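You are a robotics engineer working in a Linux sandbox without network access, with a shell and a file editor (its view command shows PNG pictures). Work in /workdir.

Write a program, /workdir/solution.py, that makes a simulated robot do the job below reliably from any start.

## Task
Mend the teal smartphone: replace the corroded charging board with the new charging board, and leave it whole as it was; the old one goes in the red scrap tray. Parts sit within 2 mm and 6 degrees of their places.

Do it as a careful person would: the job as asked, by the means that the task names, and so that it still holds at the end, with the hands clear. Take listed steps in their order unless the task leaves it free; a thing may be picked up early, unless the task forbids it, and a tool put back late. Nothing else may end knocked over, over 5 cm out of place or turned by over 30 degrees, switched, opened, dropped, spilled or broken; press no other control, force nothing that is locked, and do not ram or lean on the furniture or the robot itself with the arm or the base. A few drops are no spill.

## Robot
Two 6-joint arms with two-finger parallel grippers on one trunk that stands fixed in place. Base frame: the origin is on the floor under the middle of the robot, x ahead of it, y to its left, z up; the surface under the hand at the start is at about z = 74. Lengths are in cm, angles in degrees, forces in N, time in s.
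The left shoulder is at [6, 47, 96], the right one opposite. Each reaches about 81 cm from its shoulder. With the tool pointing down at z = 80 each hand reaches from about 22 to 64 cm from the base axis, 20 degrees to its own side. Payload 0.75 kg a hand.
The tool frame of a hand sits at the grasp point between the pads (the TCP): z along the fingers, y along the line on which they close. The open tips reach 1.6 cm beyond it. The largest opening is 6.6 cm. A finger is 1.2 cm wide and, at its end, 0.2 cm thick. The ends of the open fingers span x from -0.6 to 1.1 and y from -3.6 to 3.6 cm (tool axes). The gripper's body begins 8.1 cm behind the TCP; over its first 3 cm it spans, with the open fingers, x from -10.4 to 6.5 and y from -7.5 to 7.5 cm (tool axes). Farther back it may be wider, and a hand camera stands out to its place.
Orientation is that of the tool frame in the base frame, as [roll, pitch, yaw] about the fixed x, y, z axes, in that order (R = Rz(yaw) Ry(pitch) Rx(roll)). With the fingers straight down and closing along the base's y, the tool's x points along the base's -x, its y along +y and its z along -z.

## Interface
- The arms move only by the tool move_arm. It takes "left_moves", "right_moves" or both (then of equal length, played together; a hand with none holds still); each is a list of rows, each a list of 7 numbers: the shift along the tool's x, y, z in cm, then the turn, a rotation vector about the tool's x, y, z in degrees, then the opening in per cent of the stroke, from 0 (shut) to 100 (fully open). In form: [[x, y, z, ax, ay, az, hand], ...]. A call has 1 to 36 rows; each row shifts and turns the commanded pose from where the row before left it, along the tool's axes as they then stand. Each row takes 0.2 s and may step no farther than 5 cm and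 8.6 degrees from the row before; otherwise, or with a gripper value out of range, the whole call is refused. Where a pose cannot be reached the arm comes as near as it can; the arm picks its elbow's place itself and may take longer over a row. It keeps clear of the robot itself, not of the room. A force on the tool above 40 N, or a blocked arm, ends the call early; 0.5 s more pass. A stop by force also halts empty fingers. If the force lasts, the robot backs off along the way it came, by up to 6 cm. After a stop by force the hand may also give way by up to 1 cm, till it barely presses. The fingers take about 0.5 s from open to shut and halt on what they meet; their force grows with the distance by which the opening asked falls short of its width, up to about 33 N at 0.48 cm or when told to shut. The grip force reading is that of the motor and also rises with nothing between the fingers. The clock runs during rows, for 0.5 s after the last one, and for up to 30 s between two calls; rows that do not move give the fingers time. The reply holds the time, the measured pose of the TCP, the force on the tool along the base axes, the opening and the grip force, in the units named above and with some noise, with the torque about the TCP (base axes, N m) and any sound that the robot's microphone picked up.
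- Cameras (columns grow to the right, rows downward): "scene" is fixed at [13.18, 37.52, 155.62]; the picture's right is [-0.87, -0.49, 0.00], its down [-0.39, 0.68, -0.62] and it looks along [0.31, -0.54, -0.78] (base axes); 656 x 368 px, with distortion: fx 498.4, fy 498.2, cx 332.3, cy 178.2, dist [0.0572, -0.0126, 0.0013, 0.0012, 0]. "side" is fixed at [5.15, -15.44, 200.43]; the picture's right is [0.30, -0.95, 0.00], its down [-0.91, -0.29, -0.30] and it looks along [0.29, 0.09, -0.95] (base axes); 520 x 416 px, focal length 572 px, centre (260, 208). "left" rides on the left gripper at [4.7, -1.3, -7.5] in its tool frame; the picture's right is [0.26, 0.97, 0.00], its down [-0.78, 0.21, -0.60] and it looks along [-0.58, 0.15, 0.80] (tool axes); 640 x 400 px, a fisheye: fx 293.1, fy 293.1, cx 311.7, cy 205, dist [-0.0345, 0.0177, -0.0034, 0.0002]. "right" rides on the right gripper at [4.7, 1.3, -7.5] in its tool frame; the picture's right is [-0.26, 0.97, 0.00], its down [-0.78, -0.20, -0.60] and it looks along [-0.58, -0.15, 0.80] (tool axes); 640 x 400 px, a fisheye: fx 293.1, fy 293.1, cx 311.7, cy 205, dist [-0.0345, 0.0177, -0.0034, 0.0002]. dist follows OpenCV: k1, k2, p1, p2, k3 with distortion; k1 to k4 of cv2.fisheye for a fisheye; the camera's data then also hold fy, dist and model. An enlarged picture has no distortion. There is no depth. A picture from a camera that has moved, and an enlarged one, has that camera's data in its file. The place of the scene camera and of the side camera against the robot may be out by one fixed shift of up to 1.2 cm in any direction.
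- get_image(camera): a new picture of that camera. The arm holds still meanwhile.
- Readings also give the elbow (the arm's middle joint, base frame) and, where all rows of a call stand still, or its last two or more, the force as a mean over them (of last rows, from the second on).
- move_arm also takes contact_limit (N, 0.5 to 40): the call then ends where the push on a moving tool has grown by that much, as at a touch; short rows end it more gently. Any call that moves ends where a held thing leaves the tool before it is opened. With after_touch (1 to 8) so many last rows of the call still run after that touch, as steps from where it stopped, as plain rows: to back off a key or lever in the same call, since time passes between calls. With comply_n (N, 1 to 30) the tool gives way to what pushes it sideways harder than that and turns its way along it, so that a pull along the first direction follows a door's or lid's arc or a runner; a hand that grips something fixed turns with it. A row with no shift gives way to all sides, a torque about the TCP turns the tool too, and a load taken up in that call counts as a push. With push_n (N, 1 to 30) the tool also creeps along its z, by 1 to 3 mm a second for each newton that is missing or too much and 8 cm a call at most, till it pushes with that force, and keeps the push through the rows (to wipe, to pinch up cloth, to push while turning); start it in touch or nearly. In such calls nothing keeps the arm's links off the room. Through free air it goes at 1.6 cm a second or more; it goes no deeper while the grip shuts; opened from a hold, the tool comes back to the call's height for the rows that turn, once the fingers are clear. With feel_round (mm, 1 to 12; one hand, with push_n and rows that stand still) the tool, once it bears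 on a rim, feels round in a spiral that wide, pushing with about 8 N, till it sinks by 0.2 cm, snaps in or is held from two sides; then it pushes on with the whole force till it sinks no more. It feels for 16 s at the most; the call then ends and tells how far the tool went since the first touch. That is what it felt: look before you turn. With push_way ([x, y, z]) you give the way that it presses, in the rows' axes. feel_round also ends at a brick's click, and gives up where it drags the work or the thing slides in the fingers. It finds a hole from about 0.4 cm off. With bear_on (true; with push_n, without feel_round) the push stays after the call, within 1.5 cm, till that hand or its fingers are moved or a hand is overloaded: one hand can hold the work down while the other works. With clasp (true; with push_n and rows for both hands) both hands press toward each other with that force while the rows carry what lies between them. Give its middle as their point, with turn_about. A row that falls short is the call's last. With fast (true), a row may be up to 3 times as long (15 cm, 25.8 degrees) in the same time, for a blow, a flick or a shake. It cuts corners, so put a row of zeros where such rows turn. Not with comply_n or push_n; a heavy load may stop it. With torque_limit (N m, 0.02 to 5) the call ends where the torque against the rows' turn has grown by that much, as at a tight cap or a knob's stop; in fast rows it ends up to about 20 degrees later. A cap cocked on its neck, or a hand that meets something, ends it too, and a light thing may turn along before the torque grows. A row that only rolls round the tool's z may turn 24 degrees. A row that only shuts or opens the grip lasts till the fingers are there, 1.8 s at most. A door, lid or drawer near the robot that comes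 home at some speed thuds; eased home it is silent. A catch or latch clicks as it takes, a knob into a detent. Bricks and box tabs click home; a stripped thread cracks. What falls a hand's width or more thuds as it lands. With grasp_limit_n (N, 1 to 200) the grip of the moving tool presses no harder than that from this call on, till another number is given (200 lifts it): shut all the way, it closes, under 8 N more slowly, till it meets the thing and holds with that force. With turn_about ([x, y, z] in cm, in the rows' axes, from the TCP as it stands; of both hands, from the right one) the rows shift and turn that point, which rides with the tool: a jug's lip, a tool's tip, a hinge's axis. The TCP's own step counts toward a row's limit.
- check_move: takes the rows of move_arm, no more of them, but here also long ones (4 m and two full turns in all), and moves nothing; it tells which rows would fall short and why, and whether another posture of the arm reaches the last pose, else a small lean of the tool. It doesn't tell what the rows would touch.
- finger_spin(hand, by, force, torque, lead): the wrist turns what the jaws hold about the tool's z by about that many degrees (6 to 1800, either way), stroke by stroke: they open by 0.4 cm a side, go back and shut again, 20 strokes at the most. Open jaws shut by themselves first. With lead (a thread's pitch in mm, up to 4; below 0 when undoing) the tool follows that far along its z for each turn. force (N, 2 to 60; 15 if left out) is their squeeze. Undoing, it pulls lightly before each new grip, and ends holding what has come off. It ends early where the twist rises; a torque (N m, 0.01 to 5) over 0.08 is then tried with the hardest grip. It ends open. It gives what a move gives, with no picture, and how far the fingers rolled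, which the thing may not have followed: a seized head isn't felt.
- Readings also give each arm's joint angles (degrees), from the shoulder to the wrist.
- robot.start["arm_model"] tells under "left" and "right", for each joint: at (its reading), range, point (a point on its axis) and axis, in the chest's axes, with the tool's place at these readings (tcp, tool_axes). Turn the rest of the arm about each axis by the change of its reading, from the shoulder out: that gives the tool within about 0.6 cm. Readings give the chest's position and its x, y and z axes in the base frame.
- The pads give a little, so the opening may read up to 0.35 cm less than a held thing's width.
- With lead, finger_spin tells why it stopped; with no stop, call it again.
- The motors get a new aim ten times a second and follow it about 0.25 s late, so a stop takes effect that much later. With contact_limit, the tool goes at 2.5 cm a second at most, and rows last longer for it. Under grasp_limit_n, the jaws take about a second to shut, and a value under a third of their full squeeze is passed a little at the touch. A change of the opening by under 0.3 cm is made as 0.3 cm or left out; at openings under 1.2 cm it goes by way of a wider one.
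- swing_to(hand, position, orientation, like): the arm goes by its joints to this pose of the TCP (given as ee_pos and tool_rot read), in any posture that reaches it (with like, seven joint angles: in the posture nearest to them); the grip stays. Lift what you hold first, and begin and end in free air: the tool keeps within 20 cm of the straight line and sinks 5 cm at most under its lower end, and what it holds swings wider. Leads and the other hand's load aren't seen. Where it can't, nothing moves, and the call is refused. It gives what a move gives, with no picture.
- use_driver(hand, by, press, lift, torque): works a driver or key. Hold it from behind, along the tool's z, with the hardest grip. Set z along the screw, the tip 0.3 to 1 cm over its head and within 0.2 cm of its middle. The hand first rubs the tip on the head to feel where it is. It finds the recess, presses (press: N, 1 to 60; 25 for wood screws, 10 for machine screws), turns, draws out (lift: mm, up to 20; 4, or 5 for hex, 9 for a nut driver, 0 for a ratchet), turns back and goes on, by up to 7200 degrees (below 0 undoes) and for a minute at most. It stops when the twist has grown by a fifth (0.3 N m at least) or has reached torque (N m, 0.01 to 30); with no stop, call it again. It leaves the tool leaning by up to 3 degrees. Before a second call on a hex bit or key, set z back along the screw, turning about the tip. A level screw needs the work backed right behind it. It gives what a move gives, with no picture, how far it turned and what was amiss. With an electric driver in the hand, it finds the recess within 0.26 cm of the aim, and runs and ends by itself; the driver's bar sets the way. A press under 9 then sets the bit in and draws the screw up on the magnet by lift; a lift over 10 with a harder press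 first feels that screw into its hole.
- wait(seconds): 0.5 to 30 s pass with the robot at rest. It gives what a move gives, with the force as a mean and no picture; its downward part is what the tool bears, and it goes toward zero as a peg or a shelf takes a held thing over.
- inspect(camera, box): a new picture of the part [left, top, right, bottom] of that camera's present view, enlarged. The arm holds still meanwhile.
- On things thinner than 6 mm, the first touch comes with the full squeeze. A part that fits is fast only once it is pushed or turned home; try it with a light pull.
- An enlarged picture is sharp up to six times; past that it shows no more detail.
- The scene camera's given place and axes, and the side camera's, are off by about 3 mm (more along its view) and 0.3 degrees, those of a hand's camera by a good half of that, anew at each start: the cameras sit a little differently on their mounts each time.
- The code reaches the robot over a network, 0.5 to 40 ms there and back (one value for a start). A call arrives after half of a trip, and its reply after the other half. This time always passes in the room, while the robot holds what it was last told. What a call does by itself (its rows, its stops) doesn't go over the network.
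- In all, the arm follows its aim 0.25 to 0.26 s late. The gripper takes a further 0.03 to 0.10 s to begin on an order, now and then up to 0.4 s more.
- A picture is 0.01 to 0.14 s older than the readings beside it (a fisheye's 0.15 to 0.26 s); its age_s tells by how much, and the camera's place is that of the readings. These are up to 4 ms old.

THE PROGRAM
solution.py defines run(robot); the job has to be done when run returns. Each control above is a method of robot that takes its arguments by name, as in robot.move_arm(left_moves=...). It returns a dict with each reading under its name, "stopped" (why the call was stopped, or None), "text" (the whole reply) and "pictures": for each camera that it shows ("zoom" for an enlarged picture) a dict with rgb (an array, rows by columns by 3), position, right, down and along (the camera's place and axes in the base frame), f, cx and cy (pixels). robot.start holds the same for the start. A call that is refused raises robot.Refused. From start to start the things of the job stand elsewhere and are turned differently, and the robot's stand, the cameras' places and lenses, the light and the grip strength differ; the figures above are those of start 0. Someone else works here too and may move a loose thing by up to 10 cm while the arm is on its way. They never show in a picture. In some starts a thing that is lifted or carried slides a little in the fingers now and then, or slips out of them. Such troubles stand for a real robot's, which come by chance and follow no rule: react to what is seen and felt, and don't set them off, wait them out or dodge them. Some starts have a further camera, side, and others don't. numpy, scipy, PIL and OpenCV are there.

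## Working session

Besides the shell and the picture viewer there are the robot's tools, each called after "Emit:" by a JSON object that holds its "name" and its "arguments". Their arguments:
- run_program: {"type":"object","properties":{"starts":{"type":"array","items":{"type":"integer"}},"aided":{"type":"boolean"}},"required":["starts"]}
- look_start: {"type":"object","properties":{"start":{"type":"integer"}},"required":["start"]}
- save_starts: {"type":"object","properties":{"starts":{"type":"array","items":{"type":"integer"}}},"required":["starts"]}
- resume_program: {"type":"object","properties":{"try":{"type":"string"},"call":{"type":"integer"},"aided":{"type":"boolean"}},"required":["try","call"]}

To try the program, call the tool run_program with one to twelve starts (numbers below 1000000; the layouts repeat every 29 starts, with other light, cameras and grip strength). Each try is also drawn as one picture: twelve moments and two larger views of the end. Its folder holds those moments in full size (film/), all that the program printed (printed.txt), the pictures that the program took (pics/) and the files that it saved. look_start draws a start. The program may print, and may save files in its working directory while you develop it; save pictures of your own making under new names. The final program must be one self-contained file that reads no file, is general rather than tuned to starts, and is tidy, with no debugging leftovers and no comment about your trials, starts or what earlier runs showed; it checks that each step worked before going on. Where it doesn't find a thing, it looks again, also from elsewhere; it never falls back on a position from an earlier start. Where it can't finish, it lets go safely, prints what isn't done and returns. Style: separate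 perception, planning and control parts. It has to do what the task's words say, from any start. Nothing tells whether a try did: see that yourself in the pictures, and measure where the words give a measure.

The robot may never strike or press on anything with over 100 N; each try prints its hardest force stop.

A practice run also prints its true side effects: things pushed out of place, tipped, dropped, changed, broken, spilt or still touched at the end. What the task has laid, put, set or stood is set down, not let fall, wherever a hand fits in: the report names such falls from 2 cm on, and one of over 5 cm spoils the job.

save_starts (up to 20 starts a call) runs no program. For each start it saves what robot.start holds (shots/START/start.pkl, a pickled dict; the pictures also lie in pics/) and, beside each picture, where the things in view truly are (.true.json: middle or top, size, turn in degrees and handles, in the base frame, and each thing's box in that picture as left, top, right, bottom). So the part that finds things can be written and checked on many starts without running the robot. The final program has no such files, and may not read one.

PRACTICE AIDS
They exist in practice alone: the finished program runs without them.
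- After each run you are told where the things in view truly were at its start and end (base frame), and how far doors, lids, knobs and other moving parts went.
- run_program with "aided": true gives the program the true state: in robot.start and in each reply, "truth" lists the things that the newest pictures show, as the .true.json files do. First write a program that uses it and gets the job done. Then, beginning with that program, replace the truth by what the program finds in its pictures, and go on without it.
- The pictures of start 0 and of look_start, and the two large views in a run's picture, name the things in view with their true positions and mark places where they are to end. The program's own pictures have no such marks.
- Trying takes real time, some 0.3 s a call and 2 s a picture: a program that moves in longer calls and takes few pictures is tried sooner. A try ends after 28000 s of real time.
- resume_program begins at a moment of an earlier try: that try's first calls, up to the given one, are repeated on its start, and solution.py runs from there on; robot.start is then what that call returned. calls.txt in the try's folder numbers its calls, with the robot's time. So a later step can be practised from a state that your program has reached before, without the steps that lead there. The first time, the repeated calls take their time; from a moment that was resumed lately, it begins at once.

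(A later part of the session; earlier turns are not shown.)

```bash
cd /workdir; cat src/a_base.py src/b_solid.py src/c_models.py
```

```text
"""Mend the teal smartphone: swap its corroded charging board for the new one.

The file has four parts: shapes (what things look like), perception (where they are),
control (moving the soft arms) and planning (the steps of the repair and their checks).
Lengths are in cm and angles in degrees.  Poses are 4 x 4 matrices.
"""
import itertools

import cv2
import numpy as np
from scipy.ndimage import maximum_filter1d
from scipy.spatial import ConvexHull, Delaunay
from scipy.spatial.transform import Rotation


class Trouble(Exception):
    """A step could not be done."""


def turn(vector):
    return Rotation.from_rotvec(vector, degrees=True).as_matrix()


def turn_of(matrix):
    return Rotation.from_matrix(matrix).as_rotvec(degrees=True)


def pose(position=(0, 0, 0), rotation=None, yaw=0.0):
    result = np.eye(4)
    result[:3, :3] = turn([0, 0, yaw]) if rotation is None else rotation
    result[:3, 3] = position
    return result


def inverse(p):
    return pose(-p[:3, :3].T @ p[:3, 3], p[:3, :3].T)


def apply(p, points):
    return np.asarray(points, float) @ p[:3, :3].T + p[:3, 3]


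def nudge(step):
    """The pose for a small step: three shifts, then a rotation vector."""
    return pose(step[:3], turn(step[3:]))


def rigid(p):
    """The same pose, rid of the rounding errors that would grow from one correction to the next."""
    return nudge(step_of(p))


def step_of(p):
    return np.r_[p[:3, 3], turn_of(p[:3, :3])]


def yaw_of(p):
    return float(np.degrees(np.arctan2(p[1, 0], p[0, 0])))


def tilt_of(p):
    return float(np.degrees(np.arccos(np.clip(p[2, 2], -1, 1))))


def best_of(entries):
    """Of some (score, thing) pairs the one with the highest score."""
    return max(entries, key=lambda entry: entry[0], default=(0.0, None))


def wrap(angle, period=360.0):
    return (angle + period / 2) % period - period / 2


# ----------------------------------------------------------------------------- shapes

class Solid:
    """A convex solid of one colour, with the edges by which it can be found."""

    def __init__(self, corners, colour, edges=(), side=None):
        planes = ConvexHull(corners).equations
        self.planes = planes[np.unique(planes.round(5), axis=0, return_index=True)[1]]
        self.corners = np.asarray(corners, float)
        self.colour = np.array(colour, float)
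        self.side = 0.7 * self.colour if side is None else np.array(side, float)
        self.edges = list(edges)


def prism(outline, z0, z1, colour, side=None, sharp=True):
    low = np.c_[outline, np.full(len(outline), z0)]
    top = np.c_[outline, np.full(len(outline), z1)]
    rings = [top, low] if z1 - z0 > 0.08 else [top]
    edges = [(ring[i - 1], ring[i]) for ring in rings for i in range(len(ring))]
    return Solid(np.r_[low, top], colour, edges if sharp else (), side)


def rounded(x0, x1, y0, y1, radius):
    corners = np.array([(x1, y1), (x0, y1), (x0, y0), (x1, y0)], float)
    if not radius:
        return corners
    signs = np.array([(1, 1), (-1, 1), (-1, -1), (1, -1)])
    return np.array([c - radius * s + radius * np.array([np.cos(a), np.sin(a)])
                     for k, (c, s) in enumerate(zip(corners, signs))
                     for a in np.radians(90 * k + np.arange(0, 91, 22.5))])


def box(x0, x1, y0, y1, z0, z1, colour, radius=0.0, **options):
    return prism(rounded(x0, x1, y0, y1, radius), z0, z1, colour, **options)


def wall(length, width, radius, thickness, z0, z1, colour, **options):
    """A closed wall with rounded corners about the origin, as a list of solids."""
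    outer, inner = (rounded(d - length / 2, length / 2 - d, d - width / 2, width / 2 - d, radius - d)
                    for d in (0, thickness))
    pieces = [prism(np.array([outer[i - 1], outer[i], inner[i], inner[i - 1]]), z0, z1, colour, **options)
              for i in range(len(outer))]
    for piece in pieces:
        piece.edges = piece.edges[1::2]
    return pieces


def disc(x, y, radius, z0, z1, colour, **options):
    angles = np.radians(np.arange(0, 360, 18))
    return prism(np.c_[x + radius * np.cos(angles), y + radius * np.sin(angles)], z0, z1, colour, **options)


class Body:
    """A rigid thing made of solids."""

    def __init__(self, solids, spacing=0.1):
        self.solids = solids
        self.corners = np.concatenate([s.corners for s in solids])
        self.low, self.high = self.corners.min(0), self.corners.max(0)
        self.middle = (self.low + self.high) / 2
        self.middles = np.array([(s.corners.min(0) + s.corners.max(0)) / 2 for s in solids])
        self.radii = np.array([np.linalg.norm(s.corners - m, axis=1).max() for s, m in zip(solids, self.middles)])
        points, tangents = [np.zeros((0, 3))], [np.zeros((0, 3))]
        for solid in solids:
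            for a, b in solid.edges:
                length = np.linalg.norm(b - a)
                count = max(1, int(length / spacing))
                points.append(a + np.outer((np.arange(count) + 0.5) / count, b - a))
                tangents.append(np.tile((b - a) / length, (count, 1)))
        self.points, self.tangents = np.concatenate(points), np.concatenate(tangents)

    def cast(self, origin, rays):
        """How far each unit ray goes till it meets the body, and the colour there."""
        depth, colour = np.full(len(rays), np.inf), np.zeros((len(rays), 3))
        offsets = self.middles - origin
        near = (offsets ** 2).sum(1)[:, None] - (offsets @ rays.T) ** 2 < self.radii[:, None] ** 2
        for solid, candidates in zip(self.solids, near):
            index = np.flatnonzero(candidates)
            if not len(index):
                continue
            rate = rays[index] @ solid.planes[:, :3].T
            reach = -(solid.planes[:, :3] @ origin + solid.planes[:, 3]) / np.where(rate == 0, 1e-12, rate)
            entries = np.where(rate < 0, reach, -np.inf)
            enter, leave = entries.max(1), np.where(rate >= 0, reach, np.inf).min(1)
            hit = (enter < leave) & (enter > 0) & (enter < depth[index])
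            on_top = solid.planes[entries[hit].argmax(1), 2] > 0.5
            depth[index[hit]] = enter[hit]
            colour[index[hit]] = np.where(on_top[:, None], solid.colour, solid.side)
        return depth, colour


BENCH, PEDESTAL = -1.4, -0.6
BENCH_GREY = np.array([140.0, 138.0, 135.0])
ORANGE, TEAL, STEEL, BLACK = (175, 82, 28), (35, 100, 100), (150, 150, 150), (25, 25, 25)
DARK, SLATE, BLUE, AMBER, COPPER = (40, 40, 43), (52, 52, 54), (20, 50, 115), (130, 90, 10), (135, 75, 22)
PAD_GREY, STOP_GREY, WHITE, FINGER_GREY = (88, 84, 78), (95, 95, 97), (180, 175, 170), (35, 33, 32)
GOLD, PAD_BLUE, RED = (130, 90, 25), (116, 133, 150), (125, 22, 22)

HOLDER = Body(
    [box(-8.2, 8.2, -4.39, 4.39, -1.4, 0, ORANGE, radius=0.58)]
    + [disc(x, y, 0.29, 0, 0.1, (120, 118, 115)) for x in (-7.42, 7.42) for y in (-3.61, 3.61)]
    + [box(x - 0.6, x + 0.6, y - 0.2, y + 0.2, 0, 0.44, STOP_GREY, side=(45, 45, 45))
       for x in (-4.6, 4.6) for y in (-3.24, 3.24)]
    + [box(x - 0.4, x + 0.4, -1.8, 1.8, 0, 0.44, STOP_GREY, side=(45, 45, 45)) for x in (-6.85, 6.85)])
COVER = Body([box(-6.3, 6.3, -2.9, 2.9, 0.46, 1.38, TEAL, radius=0.78, side=(50, 75, 75)),
              disc(4.97, 1.55, 0.7, 1.38, 1.42, BLACK), box(4.67, 5.29, 0.09, 0.5, 1.38, 1.39, WHITE)])
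FRAME = Body([box(-6.2, 6.2, -2.8, 2.8, 0, 0.3, (30, 30, 32), radius=0.68, sharp=False)]
             + wall(12.6, 5.8, 0.78, 0.15, 0, 0.5, DARK, side=BLACK)
             + [box(2.25, 5.92, -2.6, 2.6, 0.3, 0.47, BLUE, radius=0.4), box(4.1, 5.61, -2.2, 0.2, 0.47, 0.7, STEEL),
                box(2.4, 3.3, 1.1, 2.3, 0.47, 0.65, BLACK), box(4.3, 5.6, 0.91, 2.19, 0.47, 1.13, BLACK),
                disc(4.97, 1.55, 0.47, 1.13, 1.14, STEEL), disc(4.97, 1.55, 0.36, 1.13, 1.145, BLACK),
                box(-3.7, 1.9, -0.15, 2.2, 0.3, 0.4, PAD_GREY), box(-3.7, 1.9, -2.2, -1.45, 0.3, 0.4, PAD_GREY)])
COIL = Body([box(-2.8, 1.2, -2.5, 2.5, 0.6, 1.15, SLATE), disc(-0.8, 0, 1.845, 1.15, 1.16, COPPER),
             disc(-0.8, 0, 0.8, 1.15, 1.165, SLATE)])
BATTERY = Body([box(-3.7, 1.9, -2.2, 2.2, 0.4, 0.9, WHITE), box(1.45, 1.86, -2.16, 2.16, 0.9, 0.91, BLACK)])
GUARD = Body([box(-5.85, -4.15, -1.55, 0.45, 0.8, 1.2, STEEL)]
             + [disc(-5, y, 0.12, 1.2, 1.205, BLACK) for y in (-1.25, 0.15)])
SPEAKER = Body([box(-5.7, -4.3, 0.8, 2.3, 0.45, 1.14, BLACK), box(-5.45, -4.55, 1.05, 2.05, 1.14, 1.15, (120, 120, 120))])
CABLE = Body([box(-4.0, 2.1, -1.4, -0.2, 0.3, 0.38, AMBER)]
             + [solid for x in (-4.55, 2.65) for solid in (box(x - 0.35, x + 0.35, -1.5, -0.1, 0.5, 0.8, AMBER),
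                                                           box(x - 0.24, x + 0.24, -1.4, -0.2, 0.78, 0.81, STOP_GREY))]
             + [box(x - 0.15, x + 0.15, -1.4, -0.2, 0.45, 0.55, AMBER, sharp=False) for x in (-4.05, 2.15)])
PAD = Body([box(-7.2, -2.8, -3.8, 3.8, -0.8, -0.6, PAD_BLUE, radius=0.4), box(-6.0, -4.0, -1.75, 1.75, -0.6, 0.3, PAD_BLUE)])
TRAY = Body([box(-6.0, 6.0, -4.25, 4.25, -1.4, -1.0, RED, radius=0.7, sharp=False)]
            + wall(12.5, 9.0, 0.9, 0.3, -1.4, 0.8, RED, side=RED))


def board(colour, shell):
    socket = [(-5.865, -5.725, 0.775, 2.325), (-4.275, -4.135, 0.775, 2.325),
              (-5.725, -4.275, 0.635, 0.775), (-5.725, -4.275, 2.325, 2.465)]
    return Body([box(-5.9, -4.1, -2.5, 2.5, 0.3, 0.45, colour), box(-5.79, -4.52, -2.39, -1.66, 0.45, 0.78, BLACK),
                 box(-5.9, -5.18, -0.44, 0.44, 0.45, 0.74, shell, radius=0.1), box(-4.8, -4.3, -1.4, -0.2, 0.44, 0.46, GOLD)]
                + [box(*piece, 0.45, 0.55, BLACK) for piece in socket])


def finger(sign):
    """One finger in the tool frame, with the gripping edge of its tip at y = 0."""
    blade = np.array([(0.89, 0, 1.6), (0.89, 0.18, 1.6), (-0.1, 0, 1.57), (-0.1, 0.18, 1.57),
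                      (1.88, 0.53, -3.4), (1.88, 2.41, -3.4), (-1.88, 0.5, -3.4), (-1.88, 2.41, -3.4)]) * [1, sign, 1]
    edges = [(blade[a], blade[b]) for a, b in ((0, 1), (0, 2), (1, 5), (2, 6), (0, 4))]
    profile = [(1.9 + 1.1 * np.cos(a), -5.3 + 1.1 * np.sin(a)) for a in np.radians(range(0, 360, 30))]
    profile += [(1.9, -3.4), (-1.9, -3.4), (-2.6, -5.5), (-2.6, -8.0), (2.6, -8.0)]
    knuckle = np.array([(x, sign * y, z) for x, z in profile for y in (0.55, 3.0)])
    return Body([Solid(blade, FINGER_GREY, edges, FINGER_GREY), Solid(knuckle, FINGER_GREY, (), FINGER_GREY)], 0.04)


PHONE_IN_HOLDER = Body(HOLDER.solids + FRAME.solids[:21] + COVER.solids)
OLD_BOARD, NEW_BOARD = board((50, 58, 30), (110, 85, 65)), board(BLUE, STEEL)
FINGERS = {sign: finger(sign) for sign in (-1, 1)}
```

```bash
cd /workdir; cat src/d_vision.py src/f_kin.py
```

```text
# ----------------------------------------------------------------------------- perception

class View:
    """A picture with its lens.  Points are given in the camera's own frame."""

    def __init__(self, picture):
        self.rgb = picture["rgb"]
        self.height, self.width = self.rgb.shape[:2]
        self.focal = np.array([picture["f"], picture.get("fy", picture["f"])], float)
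        self.centre = np.array([picture["cx"], picture["cy"]], float) - 0.5
        self.model, self.dist = picture.get("model"), picture.get("dist")
        axes = np.c_[picture["right"], picture["down"], picture["along"]]
        self.pose = pose(picture["position"], Rotation.from_matrix(axes).as_matrix())
        self.smooth = cv2.GaussianBlur(self.rgb.astype(np.float32), (0, 0), 0.8)

    def bend(self, flat):
        k, r2 = self.dist, (flat ** 2).sum(-1, keepdims=True)
        x, y = flat[..., :1], flat[..., 1:]
        skew = np.concatenate([2 * k[2] * x * y + k[3] * (r2 + 2 * x * x),
                               k[2] * (r2 + 2 * y * y) + 2 * k[3] * x * y], -1)
        return flat * (1 + r2 * (k[0] + r2 * (k[1] + r2 * k[4]))) + skew

    def stretch(self, angle):
        k, a2 = self.dist, angle ** 2
        return 1 + a2 * (k[0] + a2 * (k[1] + a2 * (k[2] + a2 * k[3])))

    def project(self, points):
        if self.model == "fisheye":
            radius = np.linalg.norm(points[..., :2], axis=-1, keepdims=True) + 1e-12
            angle = np.arctan2(radius, points[..., 2:])
            flat = points[..., :2] / radius * angle * self.stretch(angle)
        else:
            flat = points[..., :2] / np.maximum(points[..., 2:], 1e-3)
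            if self.model:
                flat = self.bend(np.clip(flat, -1.5, 1.5))
        return flat * self.focal + self.centre

    def rays(self, pixels):
        flat = (pixels - self.centre) / self.focal
        if self.model == "fisheye":
            angle = radius = np.linalg.norm(flat, axis=-1, keepdims=True) + 1e-12
            for _ in range(5):
                angle = radius / self.stretch(angle)
            return np.concatenate([flat / radius * np.sin(angle), np.cos(angle)], -1)
        ideal = flat
        for _ in range(5 if self.model else 0):
            ideal = ideal + flat - self.bend(ideal)
        rays = np.concatenate([ideal, np.ones_like(ideal[..., :1])], -1)
        return rays / np.linalg.norm(rays, axis=-1, keepdims=True)

    def holds(self, pixels, margin=3):
        inside = (pixels > margin).all(-1) & (pixels < [self.width - 1 - margin, self.height - 1 - margin]).all(-1)
        if self.model == "fisheye":
            inside &= np.linalg.norm((pixels - self.centre) / self.focal, axis=-1) < 1.0
        return inside

    def sample(self, pixels):
        grid = pixels.astype(np.float32).reshape(len(pixels), -1, 2)
        values = cv2.remap(self.smooth, grid[..., 0], grid[..., 1], cv2.INTER_LINEAR, borderMode=cv2.BORDER_REPLICATE)
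        return values.reshape(*pixels.shape[:-1], 3)


def enlarge(robot, camera, lens, points, least):
    """A new, enlarged picture of a square that holds these points, given in the camera's frame, as far as it can."""
    pixels = np.clip(lens.project(points), 0, [lens.width, lens.height])
    half = np.clip(np.ptp(pixels, axis=0).max() / 2 + 8, least / 2, lens.height / 2)
    middle = np.clip((pixels.min(0) + pixels.max(0)) / 2, half, [lens.width - half, lens.height - half])
    return View(robot.inspect(camera=camera, box=[int(v) for v in np.r_[middle - half, middle + half]])["pictures"]["zoom"])


def cast(scene, rays, ground=BENCH_GREY):
    """Depth, colour and index of the body that each camera ray meets first in a list of (body, pose)."""
    depth, colour, which = np.full(len(rays), np.inf), np.tile(np.array(ground, float), (len(rays), 1)), np.full(len(rays), -1)
    for index, (body, place) in enumerate(scene):
        back = inverse(place)
        d, c = body.cast(back[:3, 3], rays @ back[:3, :3].T)
        nearer = d < depth
        depth[nearer], colour[nearer], which[nearer] = d[nearer], c[nearer], index
    return depth, colour, which


def tone(colour):
    return np.log(colour + 18.0)


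class Edges:
    """The visible edge points of some bodies in one view, with the edge strength across each of them."""

    STRIDE = 0.5

    def __init__(self, view, scene, targets, frame, reach, limit=900, vague=()):
        self.view = view
        points = np.concatenate([apply(scene[i][1], scene[i][0].points) for i in targets])
        tangents = np.concatenate([scene[i][0].tangents @ scene[i][1][:3, :3].T for i in targets])
        pixels = view.project(points)
        keep = np.flatnonzero(view.holds(pixels, 5) & (points[:, 2] > 1))
        keep = keep[np.random.default_rng(0).permutation(len(keep))[:10 * limit]]
        keep = keep[in_sight(np.eye(4), scene, points[keep])][:2 * limit]
        points, tangents, pixels = points[keep], tangents[keep], pixels[keep]
        self.index = keep  # DEV
        along = view.project(points + 0.01 * tangents) - pixels
        normals = along[:, ::-1] * [1, -1] / (np.linalg.norm(along, axis=1, keepdims=True) + 1e-12)
        probes = pixels[None] + np.array([-1.3, 1.3, -5.0, 5.0])[:, None, None] * normals[None]
        _, colour, which = cast(scene, view.rays(probes.reshape(-1, 2)))
        colour, which = colour.reshape(4, -1, 3), which.reshape(4, -1)
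        distance = np.linalg.norm(points, axis=1)
        contrast = tone(colour[1]) - tone(colour[0])
        keep = np.flatnonzero(~np.isin(which, vague).any(0) & (np.linalg.norm(contrast, axis=1) > 0.55))[:limit]
        self.points = apply(inverse(frame), points[keep])
        self.index = self.index[keep]  # DEV
        self.pixels, self.normals = pixels[keep], normals[keep]
        self.scale = view.focal[0] / np.median(distance[keep]) if len(keep) else 1.0
        self.count = len(keep)
        self.span = int(np.ceil((reach * self.scale + 2) / self.STRIDE))
        if self.count:
            self.measure(contrast[keep])

    def measure(self, contrast):
        steps = np.arange(-self.span - 3, self.span + 4) * self.STRIDE
        sideways = self.normals[:, None, ::-1] * [1, -1]
        line = self.pixels[:, None] + steps[None, :, None] * self.normals[:, None]
        values = sum(self.view.sample(line + k * sideways) for k in (-1.5, 0, 1.5)) / 3
        size = np.linalg.norm(contrast, axis=1)[:, None]
        way = (contrast / size)[:, None]
        change = tone(values[:, 6:]) - tone(values[:, :-6])
        match = (change * way).sum(2)
        stray = np.linalg.norm(change - match[..., None] * way, axis=2)
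        self.strength = np.tanh(np.maximum(match - 0.6 * stray, 0) / (0.45 * np.minimum(size, 1.6)))
        self.slope = ((values[:, 5:-1] - values[:, 1:-5]) * np.sign(way)).sum(2)

    def shifts(self, frame):
        """How far each point has moved across its edge, in pixels, with the bodies at this pose."""
        return ((self.view.project(apply(frame, self.points)) - self.pixels) * self.normals).sum(1)

    def jacobian(self, frame):
        base = self.shifts(frame)
        return base, np.stack([(self.shifts(frame @ nudge(d * 1e-3)) - base) * 1e3 for d in np.eye(6)], 1)

    def nearest(self, shifts, window):
        """For each point the best edge near its present shift: its place in pixels, and its strength."""
        rows = np.arange(self.count)
        steps = np.arange(-self.span, self.span + 1) * self.STRIDE
        weighted = self.strength * np.exp(-0.5 * ((steps - shifts[:, None]) / window) ** 2)
        index = np.clip(weighted.argmax(1), 1, 2 * self.span - 1)
        strength = self.strength[rows, index]
        for _ in range(3):
            around = np.stack([self.slope[rows, index + k] for k in (0, -1, 1)])
            index = np.clip(index + np.array([0, -1, 1])[around.argmax(0)], 1, 2 * self.span - 1)
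        a, b, c = (self.slope[rows, index + k] for k in (-1, 0, 1))
        fine = np.clip(0.5 * (a - c) / np.minimum(a - 2 * b + c, -1e-6), -0.6, 0.6)
        return steps[index] + fine * self.STRIDE, strength


class Fit:
    """The motion that brings some bodies to where a view shows them, and the share of their edges found there."""

    def __init__(self, motion, support=0.0, count=0):
        self.motion, self.support, self.count = motion, support, count


def sweep(edges, frame, reach, twist, depth):
    """The best shift and turn in the frame's own plane, and shift along the line of sight, out of a grid."""
    cell = max(reach / 10, 1.0 / edges.scale)
    line = np.arange(-int(reach / cell), int(reach / cell) + 1) * cell
    grid = np.stack(np.meshgrid(line, line), -1).reshape(-1, 2)
    radius, distance = np.linalg.norm(edges.points[:, :2], axis=1).max(), np.linalg.norm(frame[:3, 3])
    turns = int(min(8, np.radians(twist) * radius / cell + 0.5))
    layers = int(min(2, depth / distance * radius / cell + 0.5))
    rows = np.arange(min(edges.count, 300))
    strength = maximum_filter1d(edges.strength[rows], max(1, int(cell * edges.scale / edges.STRIDE)), axis=1)
    moved = grid @ edges.jacobian(frame)[1][rows, :2].T
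    best, best_score = frame, -1.0
    for layer in np.arange(-layers, layers + 1) / max(layers, 1):
        for share in np.arange(-turns, turns + 1) / max(turns, 1):
            lifted = pose(frame[:3, 3] * layer * depth / distance) @ frame
            shifts = edges.shifts(lifted @ pose(yaw=share * twist))[rows] + moved
            index = np.clip((shifts / edges.STRIDE + edges.span + 0.5).astype(int), 0, 2 * edges.span)
            score = strength[rows, index].sum(1)
            score *= 1 - 0.08 * (grid ** 2).sum(1) / reach ** 2 - 0.04 * share ** 2 - 0.03 * layer ** 2
            if score.max() > best_score:
                best, best_score = lifted @ pose([*grid[score.argmax()], 0], yaw=share * twist), score.max()
    return best


def polish(edges, frame, prior, spread, windows):
    """Robust least squares on the edge distances, with the pose held to its prior by the given spread."""
    stiffness = np.diag(1.0 / np.asarray(spread, float) ** 2)
    for window in windows:
        shifts, jacobian = edges.jacobian(frame)
        places, strength = edges.nearest(shifts, window)
        misses = places - shifts
        weights = strength * np.exp(-0.5 * (misses / window) ** 2) * (strength > 0.2) / (4.0 * window) ** 2
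        normal = stiffness + jacobian.T @ (jacobian * weights[:, None])
        pull = jacobian.T @ (weights * misses) - stiffness @ step_of(inverse(prior) @ frame)
        frame = frame @ nudge(np.linalg.solve(normal, pull))
    return frame, float(np.mean((np.abs(misses) < max(1.5, 0.025 * edges.scale)) & (strength > 0.3)))


def fit(view, movers, others, vague, pivot, spread, reach=0.3, twist=0.0):
    """Match some bodies to a view.  All bodies come as (body, pose), in the frame in which the view has its pose.

    The others and the vague ones hide what lies behind them, and no edge next to a vague one is used.
    The spread (three shifts, three turns) says how far the movers may be off, along and about the pivot's axes.
    """
    camera = inverse(view.pose)
    prior = frame = camera @ pivot
    still = [(body, camera @ place) for body, place in [*others, *vague]]
    unsure = len(movers) + len(others) + np.arange(len(vague))
    depth, stages = min(spread[2], reach), []
    while reach > 0.22:
        stages.append((reach, twist, depth))
        reach, twist, depth = reach / 4, twist / 4, depth / 2
    for reach, twist, depth in [*stages, (0.12, 0, 0), (0.04, 0, 0)]:
        scene = [(body, frame @ inverse(pivot) @ place) for body, place in movers] + still
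        edges = Edges(view, scene, range(len(movers)), frame, 1.6 * reach + 0.05 * twist, vague=unsure)
        if edges.count < 8:
            return Fit(np.eye(4))
        if reach > 0.22:
            frame = sweep(edges, frame, reach, twist, depth)
        widest = max(1.5, (0.15 if reach > 0.22 else 0.3) * reach * edges.scale)
        frame, support = polish(edges, frame, prior, spread, np.geomspace(widest, max(1.0, widest / 3), 5))
    return Fit(rigid(view.pose @ frame @ inverse(pivot)), support, edges.count)


def from_above(view, height, middle, radius, cell):
    """The tones of a square on a level plane, as a view shows them, and where it shows them."""
    line = np.arange(-int(radius / cell), int(radius / cell) + 1) * cell
    grid = np.stack([*np.meshgrid(middle[0] + line, middle[1] + line), np.full((len(line),) * 2, height)], -1)
    points = apply(inverse(view.pose), grid)
    pixels = view.project(points)
    seen = view.holds(pixels) & (points[..., 2] > 0.4 * np.linalg.norm(points, axis=-1))
    return tone(view.sample(pixels)), seen


def likely_places(view, body, lift, middle, radius, count=4, yaws=None, ground=BENCH_GREY):
    """Level poses, the likeliest first, at which a body raised by lift looks like a patch of the view."""
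    size = body.high[:2] - body.low[:2]
    cell = max(0.1, np.sqrt(size.prod()) / 28)
    x, y = (np.arange(-n, n + 1) * cell for n in (size / 2 / cell + 3).astype(int))
    rays = np.stack([*np.meshgrid(x, y), np.full((len(y), len(x)), -500.0)], -1).reshape(-1, 3)
    rays /= np.linalg.norm(rays, axis=1, keepdims=True)
    colours = cast([(body, pose(-body.middle - [0, 0, 500]))], rays, ground)[1].reshape(len(y), len(x), 3)
    pattern = cv2.GaussianBlur(tone(colours).astype(np.float32), (0, 0), 0.8)
    pattern -= pattern.mean((0, 1))
    tones, seen = from_above(view, 0.75 * body.high[2] + 0.25 * body.low[2] + lift, middle, 1.42 * radius + size.max() / 2, cell)
    if not seen.any():
        return []
    tones[~seen] = np.median(tones[seen], 0)
    tones = cv2.GaussianBlur(tones, (0, 0), 0.6)
    centre, found = (len(tones) - 1) / 2, []
    step = 10 if size.max() < 6 else 6
    for yaw in np.arange(0, 360, step) if yaws is None else yaws:
        turned = cv2.warpAffine(tones, cv2.getRotationMatrix2D((centre, centre), float(yaw), 1), tones.shape[:2],
                                borderMode=cv2.BORDER_REPLICATE)
        spread = (cv2.blur(turned ** 2, (len(x), len(y))) - cv2.blur(turned, (len(x), len(y))) ** 2).sum(2)
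        match = sum(cv2.filter2D(turned[..., k], -1, pattern[..., k]) for k in range(3)) / (len(x) * len(y))
        score = 2 * match / (spread + pattern.var((0, 1)).sum())
        for row, column in np.argwhere((score == cv2.dilate(score, np.ones((9, 9)))) & (score > 0.2)):
            offset = turn([0, 0, yaw])[:2, :2] @ (np.array([column, row]) - centre) * cell
            if np.abs(offset).max() < radius:
                found.append((score[row, column], middle[:2] + offset, yaw))
    places = []
    for _, spot, yaw in sorted(found, key=lambda entry: -entry[0]):
        if len(places) < count and all(np.linalg.norm(spot - other) > 0.4 * size.min() or abs(wrap(yaw - turned)) > 50
                                       for other, turned in places):
            places.append((spot, yaw))
    return [pose([*spot, lift], yaw=yaw) @ pose([*-body.middle[:2], 0]) for spot, yaw in places]


def likeness(view, body, place, others=(), vague=()):
    """How well the colours on and round a body agree with a view, beyond what the other bodies explain; 1 at most."""
    x, y = (np.linspace(body.low[k] - 0.3, body.high[k] + 0.3, 70) for k in (0, 1))
    camera = inverse(view.pose)
    grid = np.stack([*np.meshgrid(x, y), np.full((70, 70), body.high[2])], -1).reshape(-1, 3)
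    pixels = view.project(apply(camera @ place, grid))
    scene, rays = [(b, camera @ p) for b, p in [(body, place), *others, *vague]], view.rays(pixels)
    _, colours, which = cast(scene, rays)
    seen = view.holds(pixels) & (which <= len(others))
    if (seen & (which == 0)).sum() < 400:
        return 0.0
    shown = tone(view.sample(pixels))[seen]

    def agreement(drawn):
        a, b = drawn - drawn.mean(0), shown - shown.mean(0)
        return float(2 * (a * b).sum() / ((a ** 2).sum() + (b ** 2).sum()))

    without = max(agreement(tone(cast(scene[1:], rays[seen])[1])), 0.0)
    return (agreement(tone(colours[seen])) - without) / (1 - 0.7 * without)


def half_turned(body, place):
    return place @ pose(body.middle, yaw=180) @ pose(-body.middle)


def bare_bench(view, middle, radius, cell):
    """Which cells of a square about the holder this view shows as empty bench top."""
    tones, seen = from_above(view, BENCH, middle, radius, cell)
    tones = cv2.GaussianBlur(tones, (0, 0), 1.0)
    steep = np.sqrt(sum((np.gradient(tones, cell, axis=k) ** 2).sum(2) for k in (0, 1)))
    colourless = np.ptp(tones - np.median(tones[seen], 0), axis=2) < 0.25 if seen.any() else seen
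    count, labels = cv2.connectedComponents((seen & colourless & (steep < 0.12)).astype(np.uint8), connectivity=4)
    line = (np.arange(len(tones)) - len(tones) // 2) * cell
    outside = np.maximum(np.abs(line + middle[0])[None] - HOLDER.high[0], np.abs(line + middle[1])[:, None] - HOLDER.high[1])
    ring = (outside > 0) & (outside < 6) & (labels > 0)
    free = np.zeros(seen.shape, bool)
    if ring.sum() * cell ** 2 > 10:
        brightness = tones[ring].sum(1)
        usual = np.median(tones[ring][brightness >= np.median(brightness)], 0)
        for label in np.flatnonzero(np.bincount(labels.ravel())[1:] * cell ** 2 > 15) + 1:
            difference = np.median(tones[labels == label], 0) - usual
            if np.ptp(difference) < 0.08 and abs(difference.mean()) < 0.3:
                free |= labels == label
    return free


def marks_on_bench(view, scene, middle, radius, cell=0.1):
    """The points of a square of the bench top that a view shows past the scene, and which of them look unlike it."""
    tones, seen = from_above(view, BENCH, middle, radius, cell)
    line = (np.arange(len(tones)) - len(tones) // 2) * cell
    points = np.stack([*np.meshgrid(middle[0] + line, middle[1] + line), np.full(seen.shape, BENCH)], -1)
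    seen &= cv2.erode(in_sight(view.pose, scene, points.reshape(-1, 3)).reshape(seen.shape).astype(np.uint8),
                      np.ones((13, 13))) > 0
    if seen.sum() < 100:
        return np.zeros((0, 3)), np.zeros(0, bool)
    difference = tones[seen] - np.percentile(tones[seen], 60, axis=0)
    steep = np.hypot(*np.gradient(cv2.GaussianBlur(tones.mean(2), (0, 0), 1.0), cell))[seen]
    return points[seen], (np.ptp(difference, axis=1) > 0.2) | (steep > 0.8)


def in_sight(camera, scene, points):
    """Which points no body of the scene hides from a camera at this pose."""
    rays = points - camera[:3, 3]
    distance = np.linalg.norm(rays, axis=1)
    depth = cast([(body, pose(-camera[:3, 3]) @ place) for body, place in scene], rays / distance[:, None])[0]
    return depth > distance - 0.01


def meeting_point(sights):
    """The point nearest to some lines of sight, each given by a camera's position and a point seen from there."""
    ways = [(point - origin) / np.linalg.norm(point - origin) for origin, point in sights]
    across = [np.eye(3) - np.outer(way, way) for way in ways]
    return np.linalg.solve(sum(across), sum(matrix @ point for matrix, (_, point) in zip(across, sights)))


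def find_holder(pictures):
    """The holder's pose in the base frame, and the fixed cameras' views in the holder's frame."""
    body, found = PHONE_IN_HOLDER, []
    for name, picture in pictures.items():
        view, fixed, best = View(picture), name not in ("left", "right"), (0.0, None)
        slack = 0.5 if fixed else 3.0
        for place in likely_places(view, body, 75.4, np.array([42.0, 0.0]), 30, count=2):
            result = fit(view, [(body, place)], [], [], place, [1.5, 1.5, 0.6 * slack, slack, slack, 5], 2.0, 5)
            for option in (result.motion @ place, half_turned(body, result.motion @ place)):
                score = likeness(view, body, option) * result.support
                if score > best[0]:
                    best = score, option
        if best[0] > 0.15:
            found.append((best[0] + 0.5 * fixed, best[1], view if fixed else None))
    if not found:
        raise Trouble("the phone in its holder is not to be seen")
    holder = max(found, key=lambda entry: entry[0])[1]
    views = []
    for _, place, view in found:
        if view and np.linalg.norm((place - holder)[:3, 3]) < 3:
            view.pose = inverse(pose(place[:3, 3], yaw=yaw_of(holder))) @ view.pose
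            views.append(view)
    return pose(holder[:3, 3], yaw=yaw_of(holder)), views


# ----------------------------------------------------------------------------- control

class Chain:
    """The kinematics of one arm, in the base frame."""

    LIVE = [0, 1, 3, 4, 5, 6]

    def __init__(self, start, side):
        model = start["arm_model"][side]
        chest = np.array(start["chest position"]).round(1)
        self.zero = np.array(model["at"])[self.LIVE]
        self.range = np.array(model["range"])[self.LIVE]
        self.points = np.array(model["point"])[self.LIVE] + chest
        self.axes = np.array(model["axis"])[self.LIVE]
        self.axes /= np.linalg.norm(self.axes, axis=1, keepdims=True)
        self.tool = pose(model["tcp"] + chest, Rotation.from_matrix(np.transpose(model["tool_axes"])).as_matrix())
        self.shoulder, self.wrist = self.points[1], apply(inverse(self.tool), self.points[4])

    def forward(self, joints):
        """The tool's pose and its Jacobian, per degree."""
        carried, axes, points = np.eye(4), [], []
        for axis, point, rotation in zip(self.axes, self.points, turn(self.axes * (joints - self.zero)[:, None])):
            axes.append(carried[:3, :3] @ axis)
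            points.append(apply(carried, point))
            carried = carried @ pose(point - rotation @ point, rotation)
        tool = carried @ self.tool
        return tool, np.c_[np.radians(np.cross(axes, tool[:3, 3] - np.array(points))), axes].T

    def solve(self, tool, joints):
        for _ in range(80):
            now, jacobian = self.forward(joints)
            step = np.linalg.solve(jacobian.T @ jacobian + 1e-5 * np.eye(6), jacobian.T @ miss(tool, now))
            joints = joints + step * min(1.0, 15 / (np.abs(step).max() + 1e-12))
            if np.abs(step).max() < 1e-4:
                break
        return joints

    def posture(self, tool):
        """The joint angles for a tool pose, found from the posture at the start."""
        heading = tool[:3, 3] - self.shoulder, self.tool[:3, 3] - self.shoulder
        guess = self.zero.copy()
        guess[0] += wrap(np.degrees(np.arctan2(*heading[0][1::-1]) - np.arctan2(*heading[1][1::-1]))) * self.axes[0, 2]
        guess[5] += yaw_of(tool @ inverse(self.forward(guess)[0])) * np.sign(self.axes[5, 2])
        joints = self.solve(tool, guess)
        joints[5] = self.range[5].mean() + wrap(joints[5] - self.range[5].mean())
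        return joints

    def stretch(self, tool):
        """How far the wrist is from the shoulder with the tool at this pose."""
        return np.linalg.norm(apply(tool, self.wrist) - self.shoulder)

    def room(self, tool):
        """How much nearer to the trunk the gripper may still come from this pose."""
        return apply(tool, self.wrist / 2)[0] - 23.6 - min(1.7, 3.4 * abs(tool[0, 1]))


def miss(goal, now):
    """The shift and the turn, along the outer axes, that lead from one pose to another."""
    return np.r_[goal[:3, 3] - now[:3, 3], turn_of(goal[:3, :3] @ now[:3, :3].T)]
```

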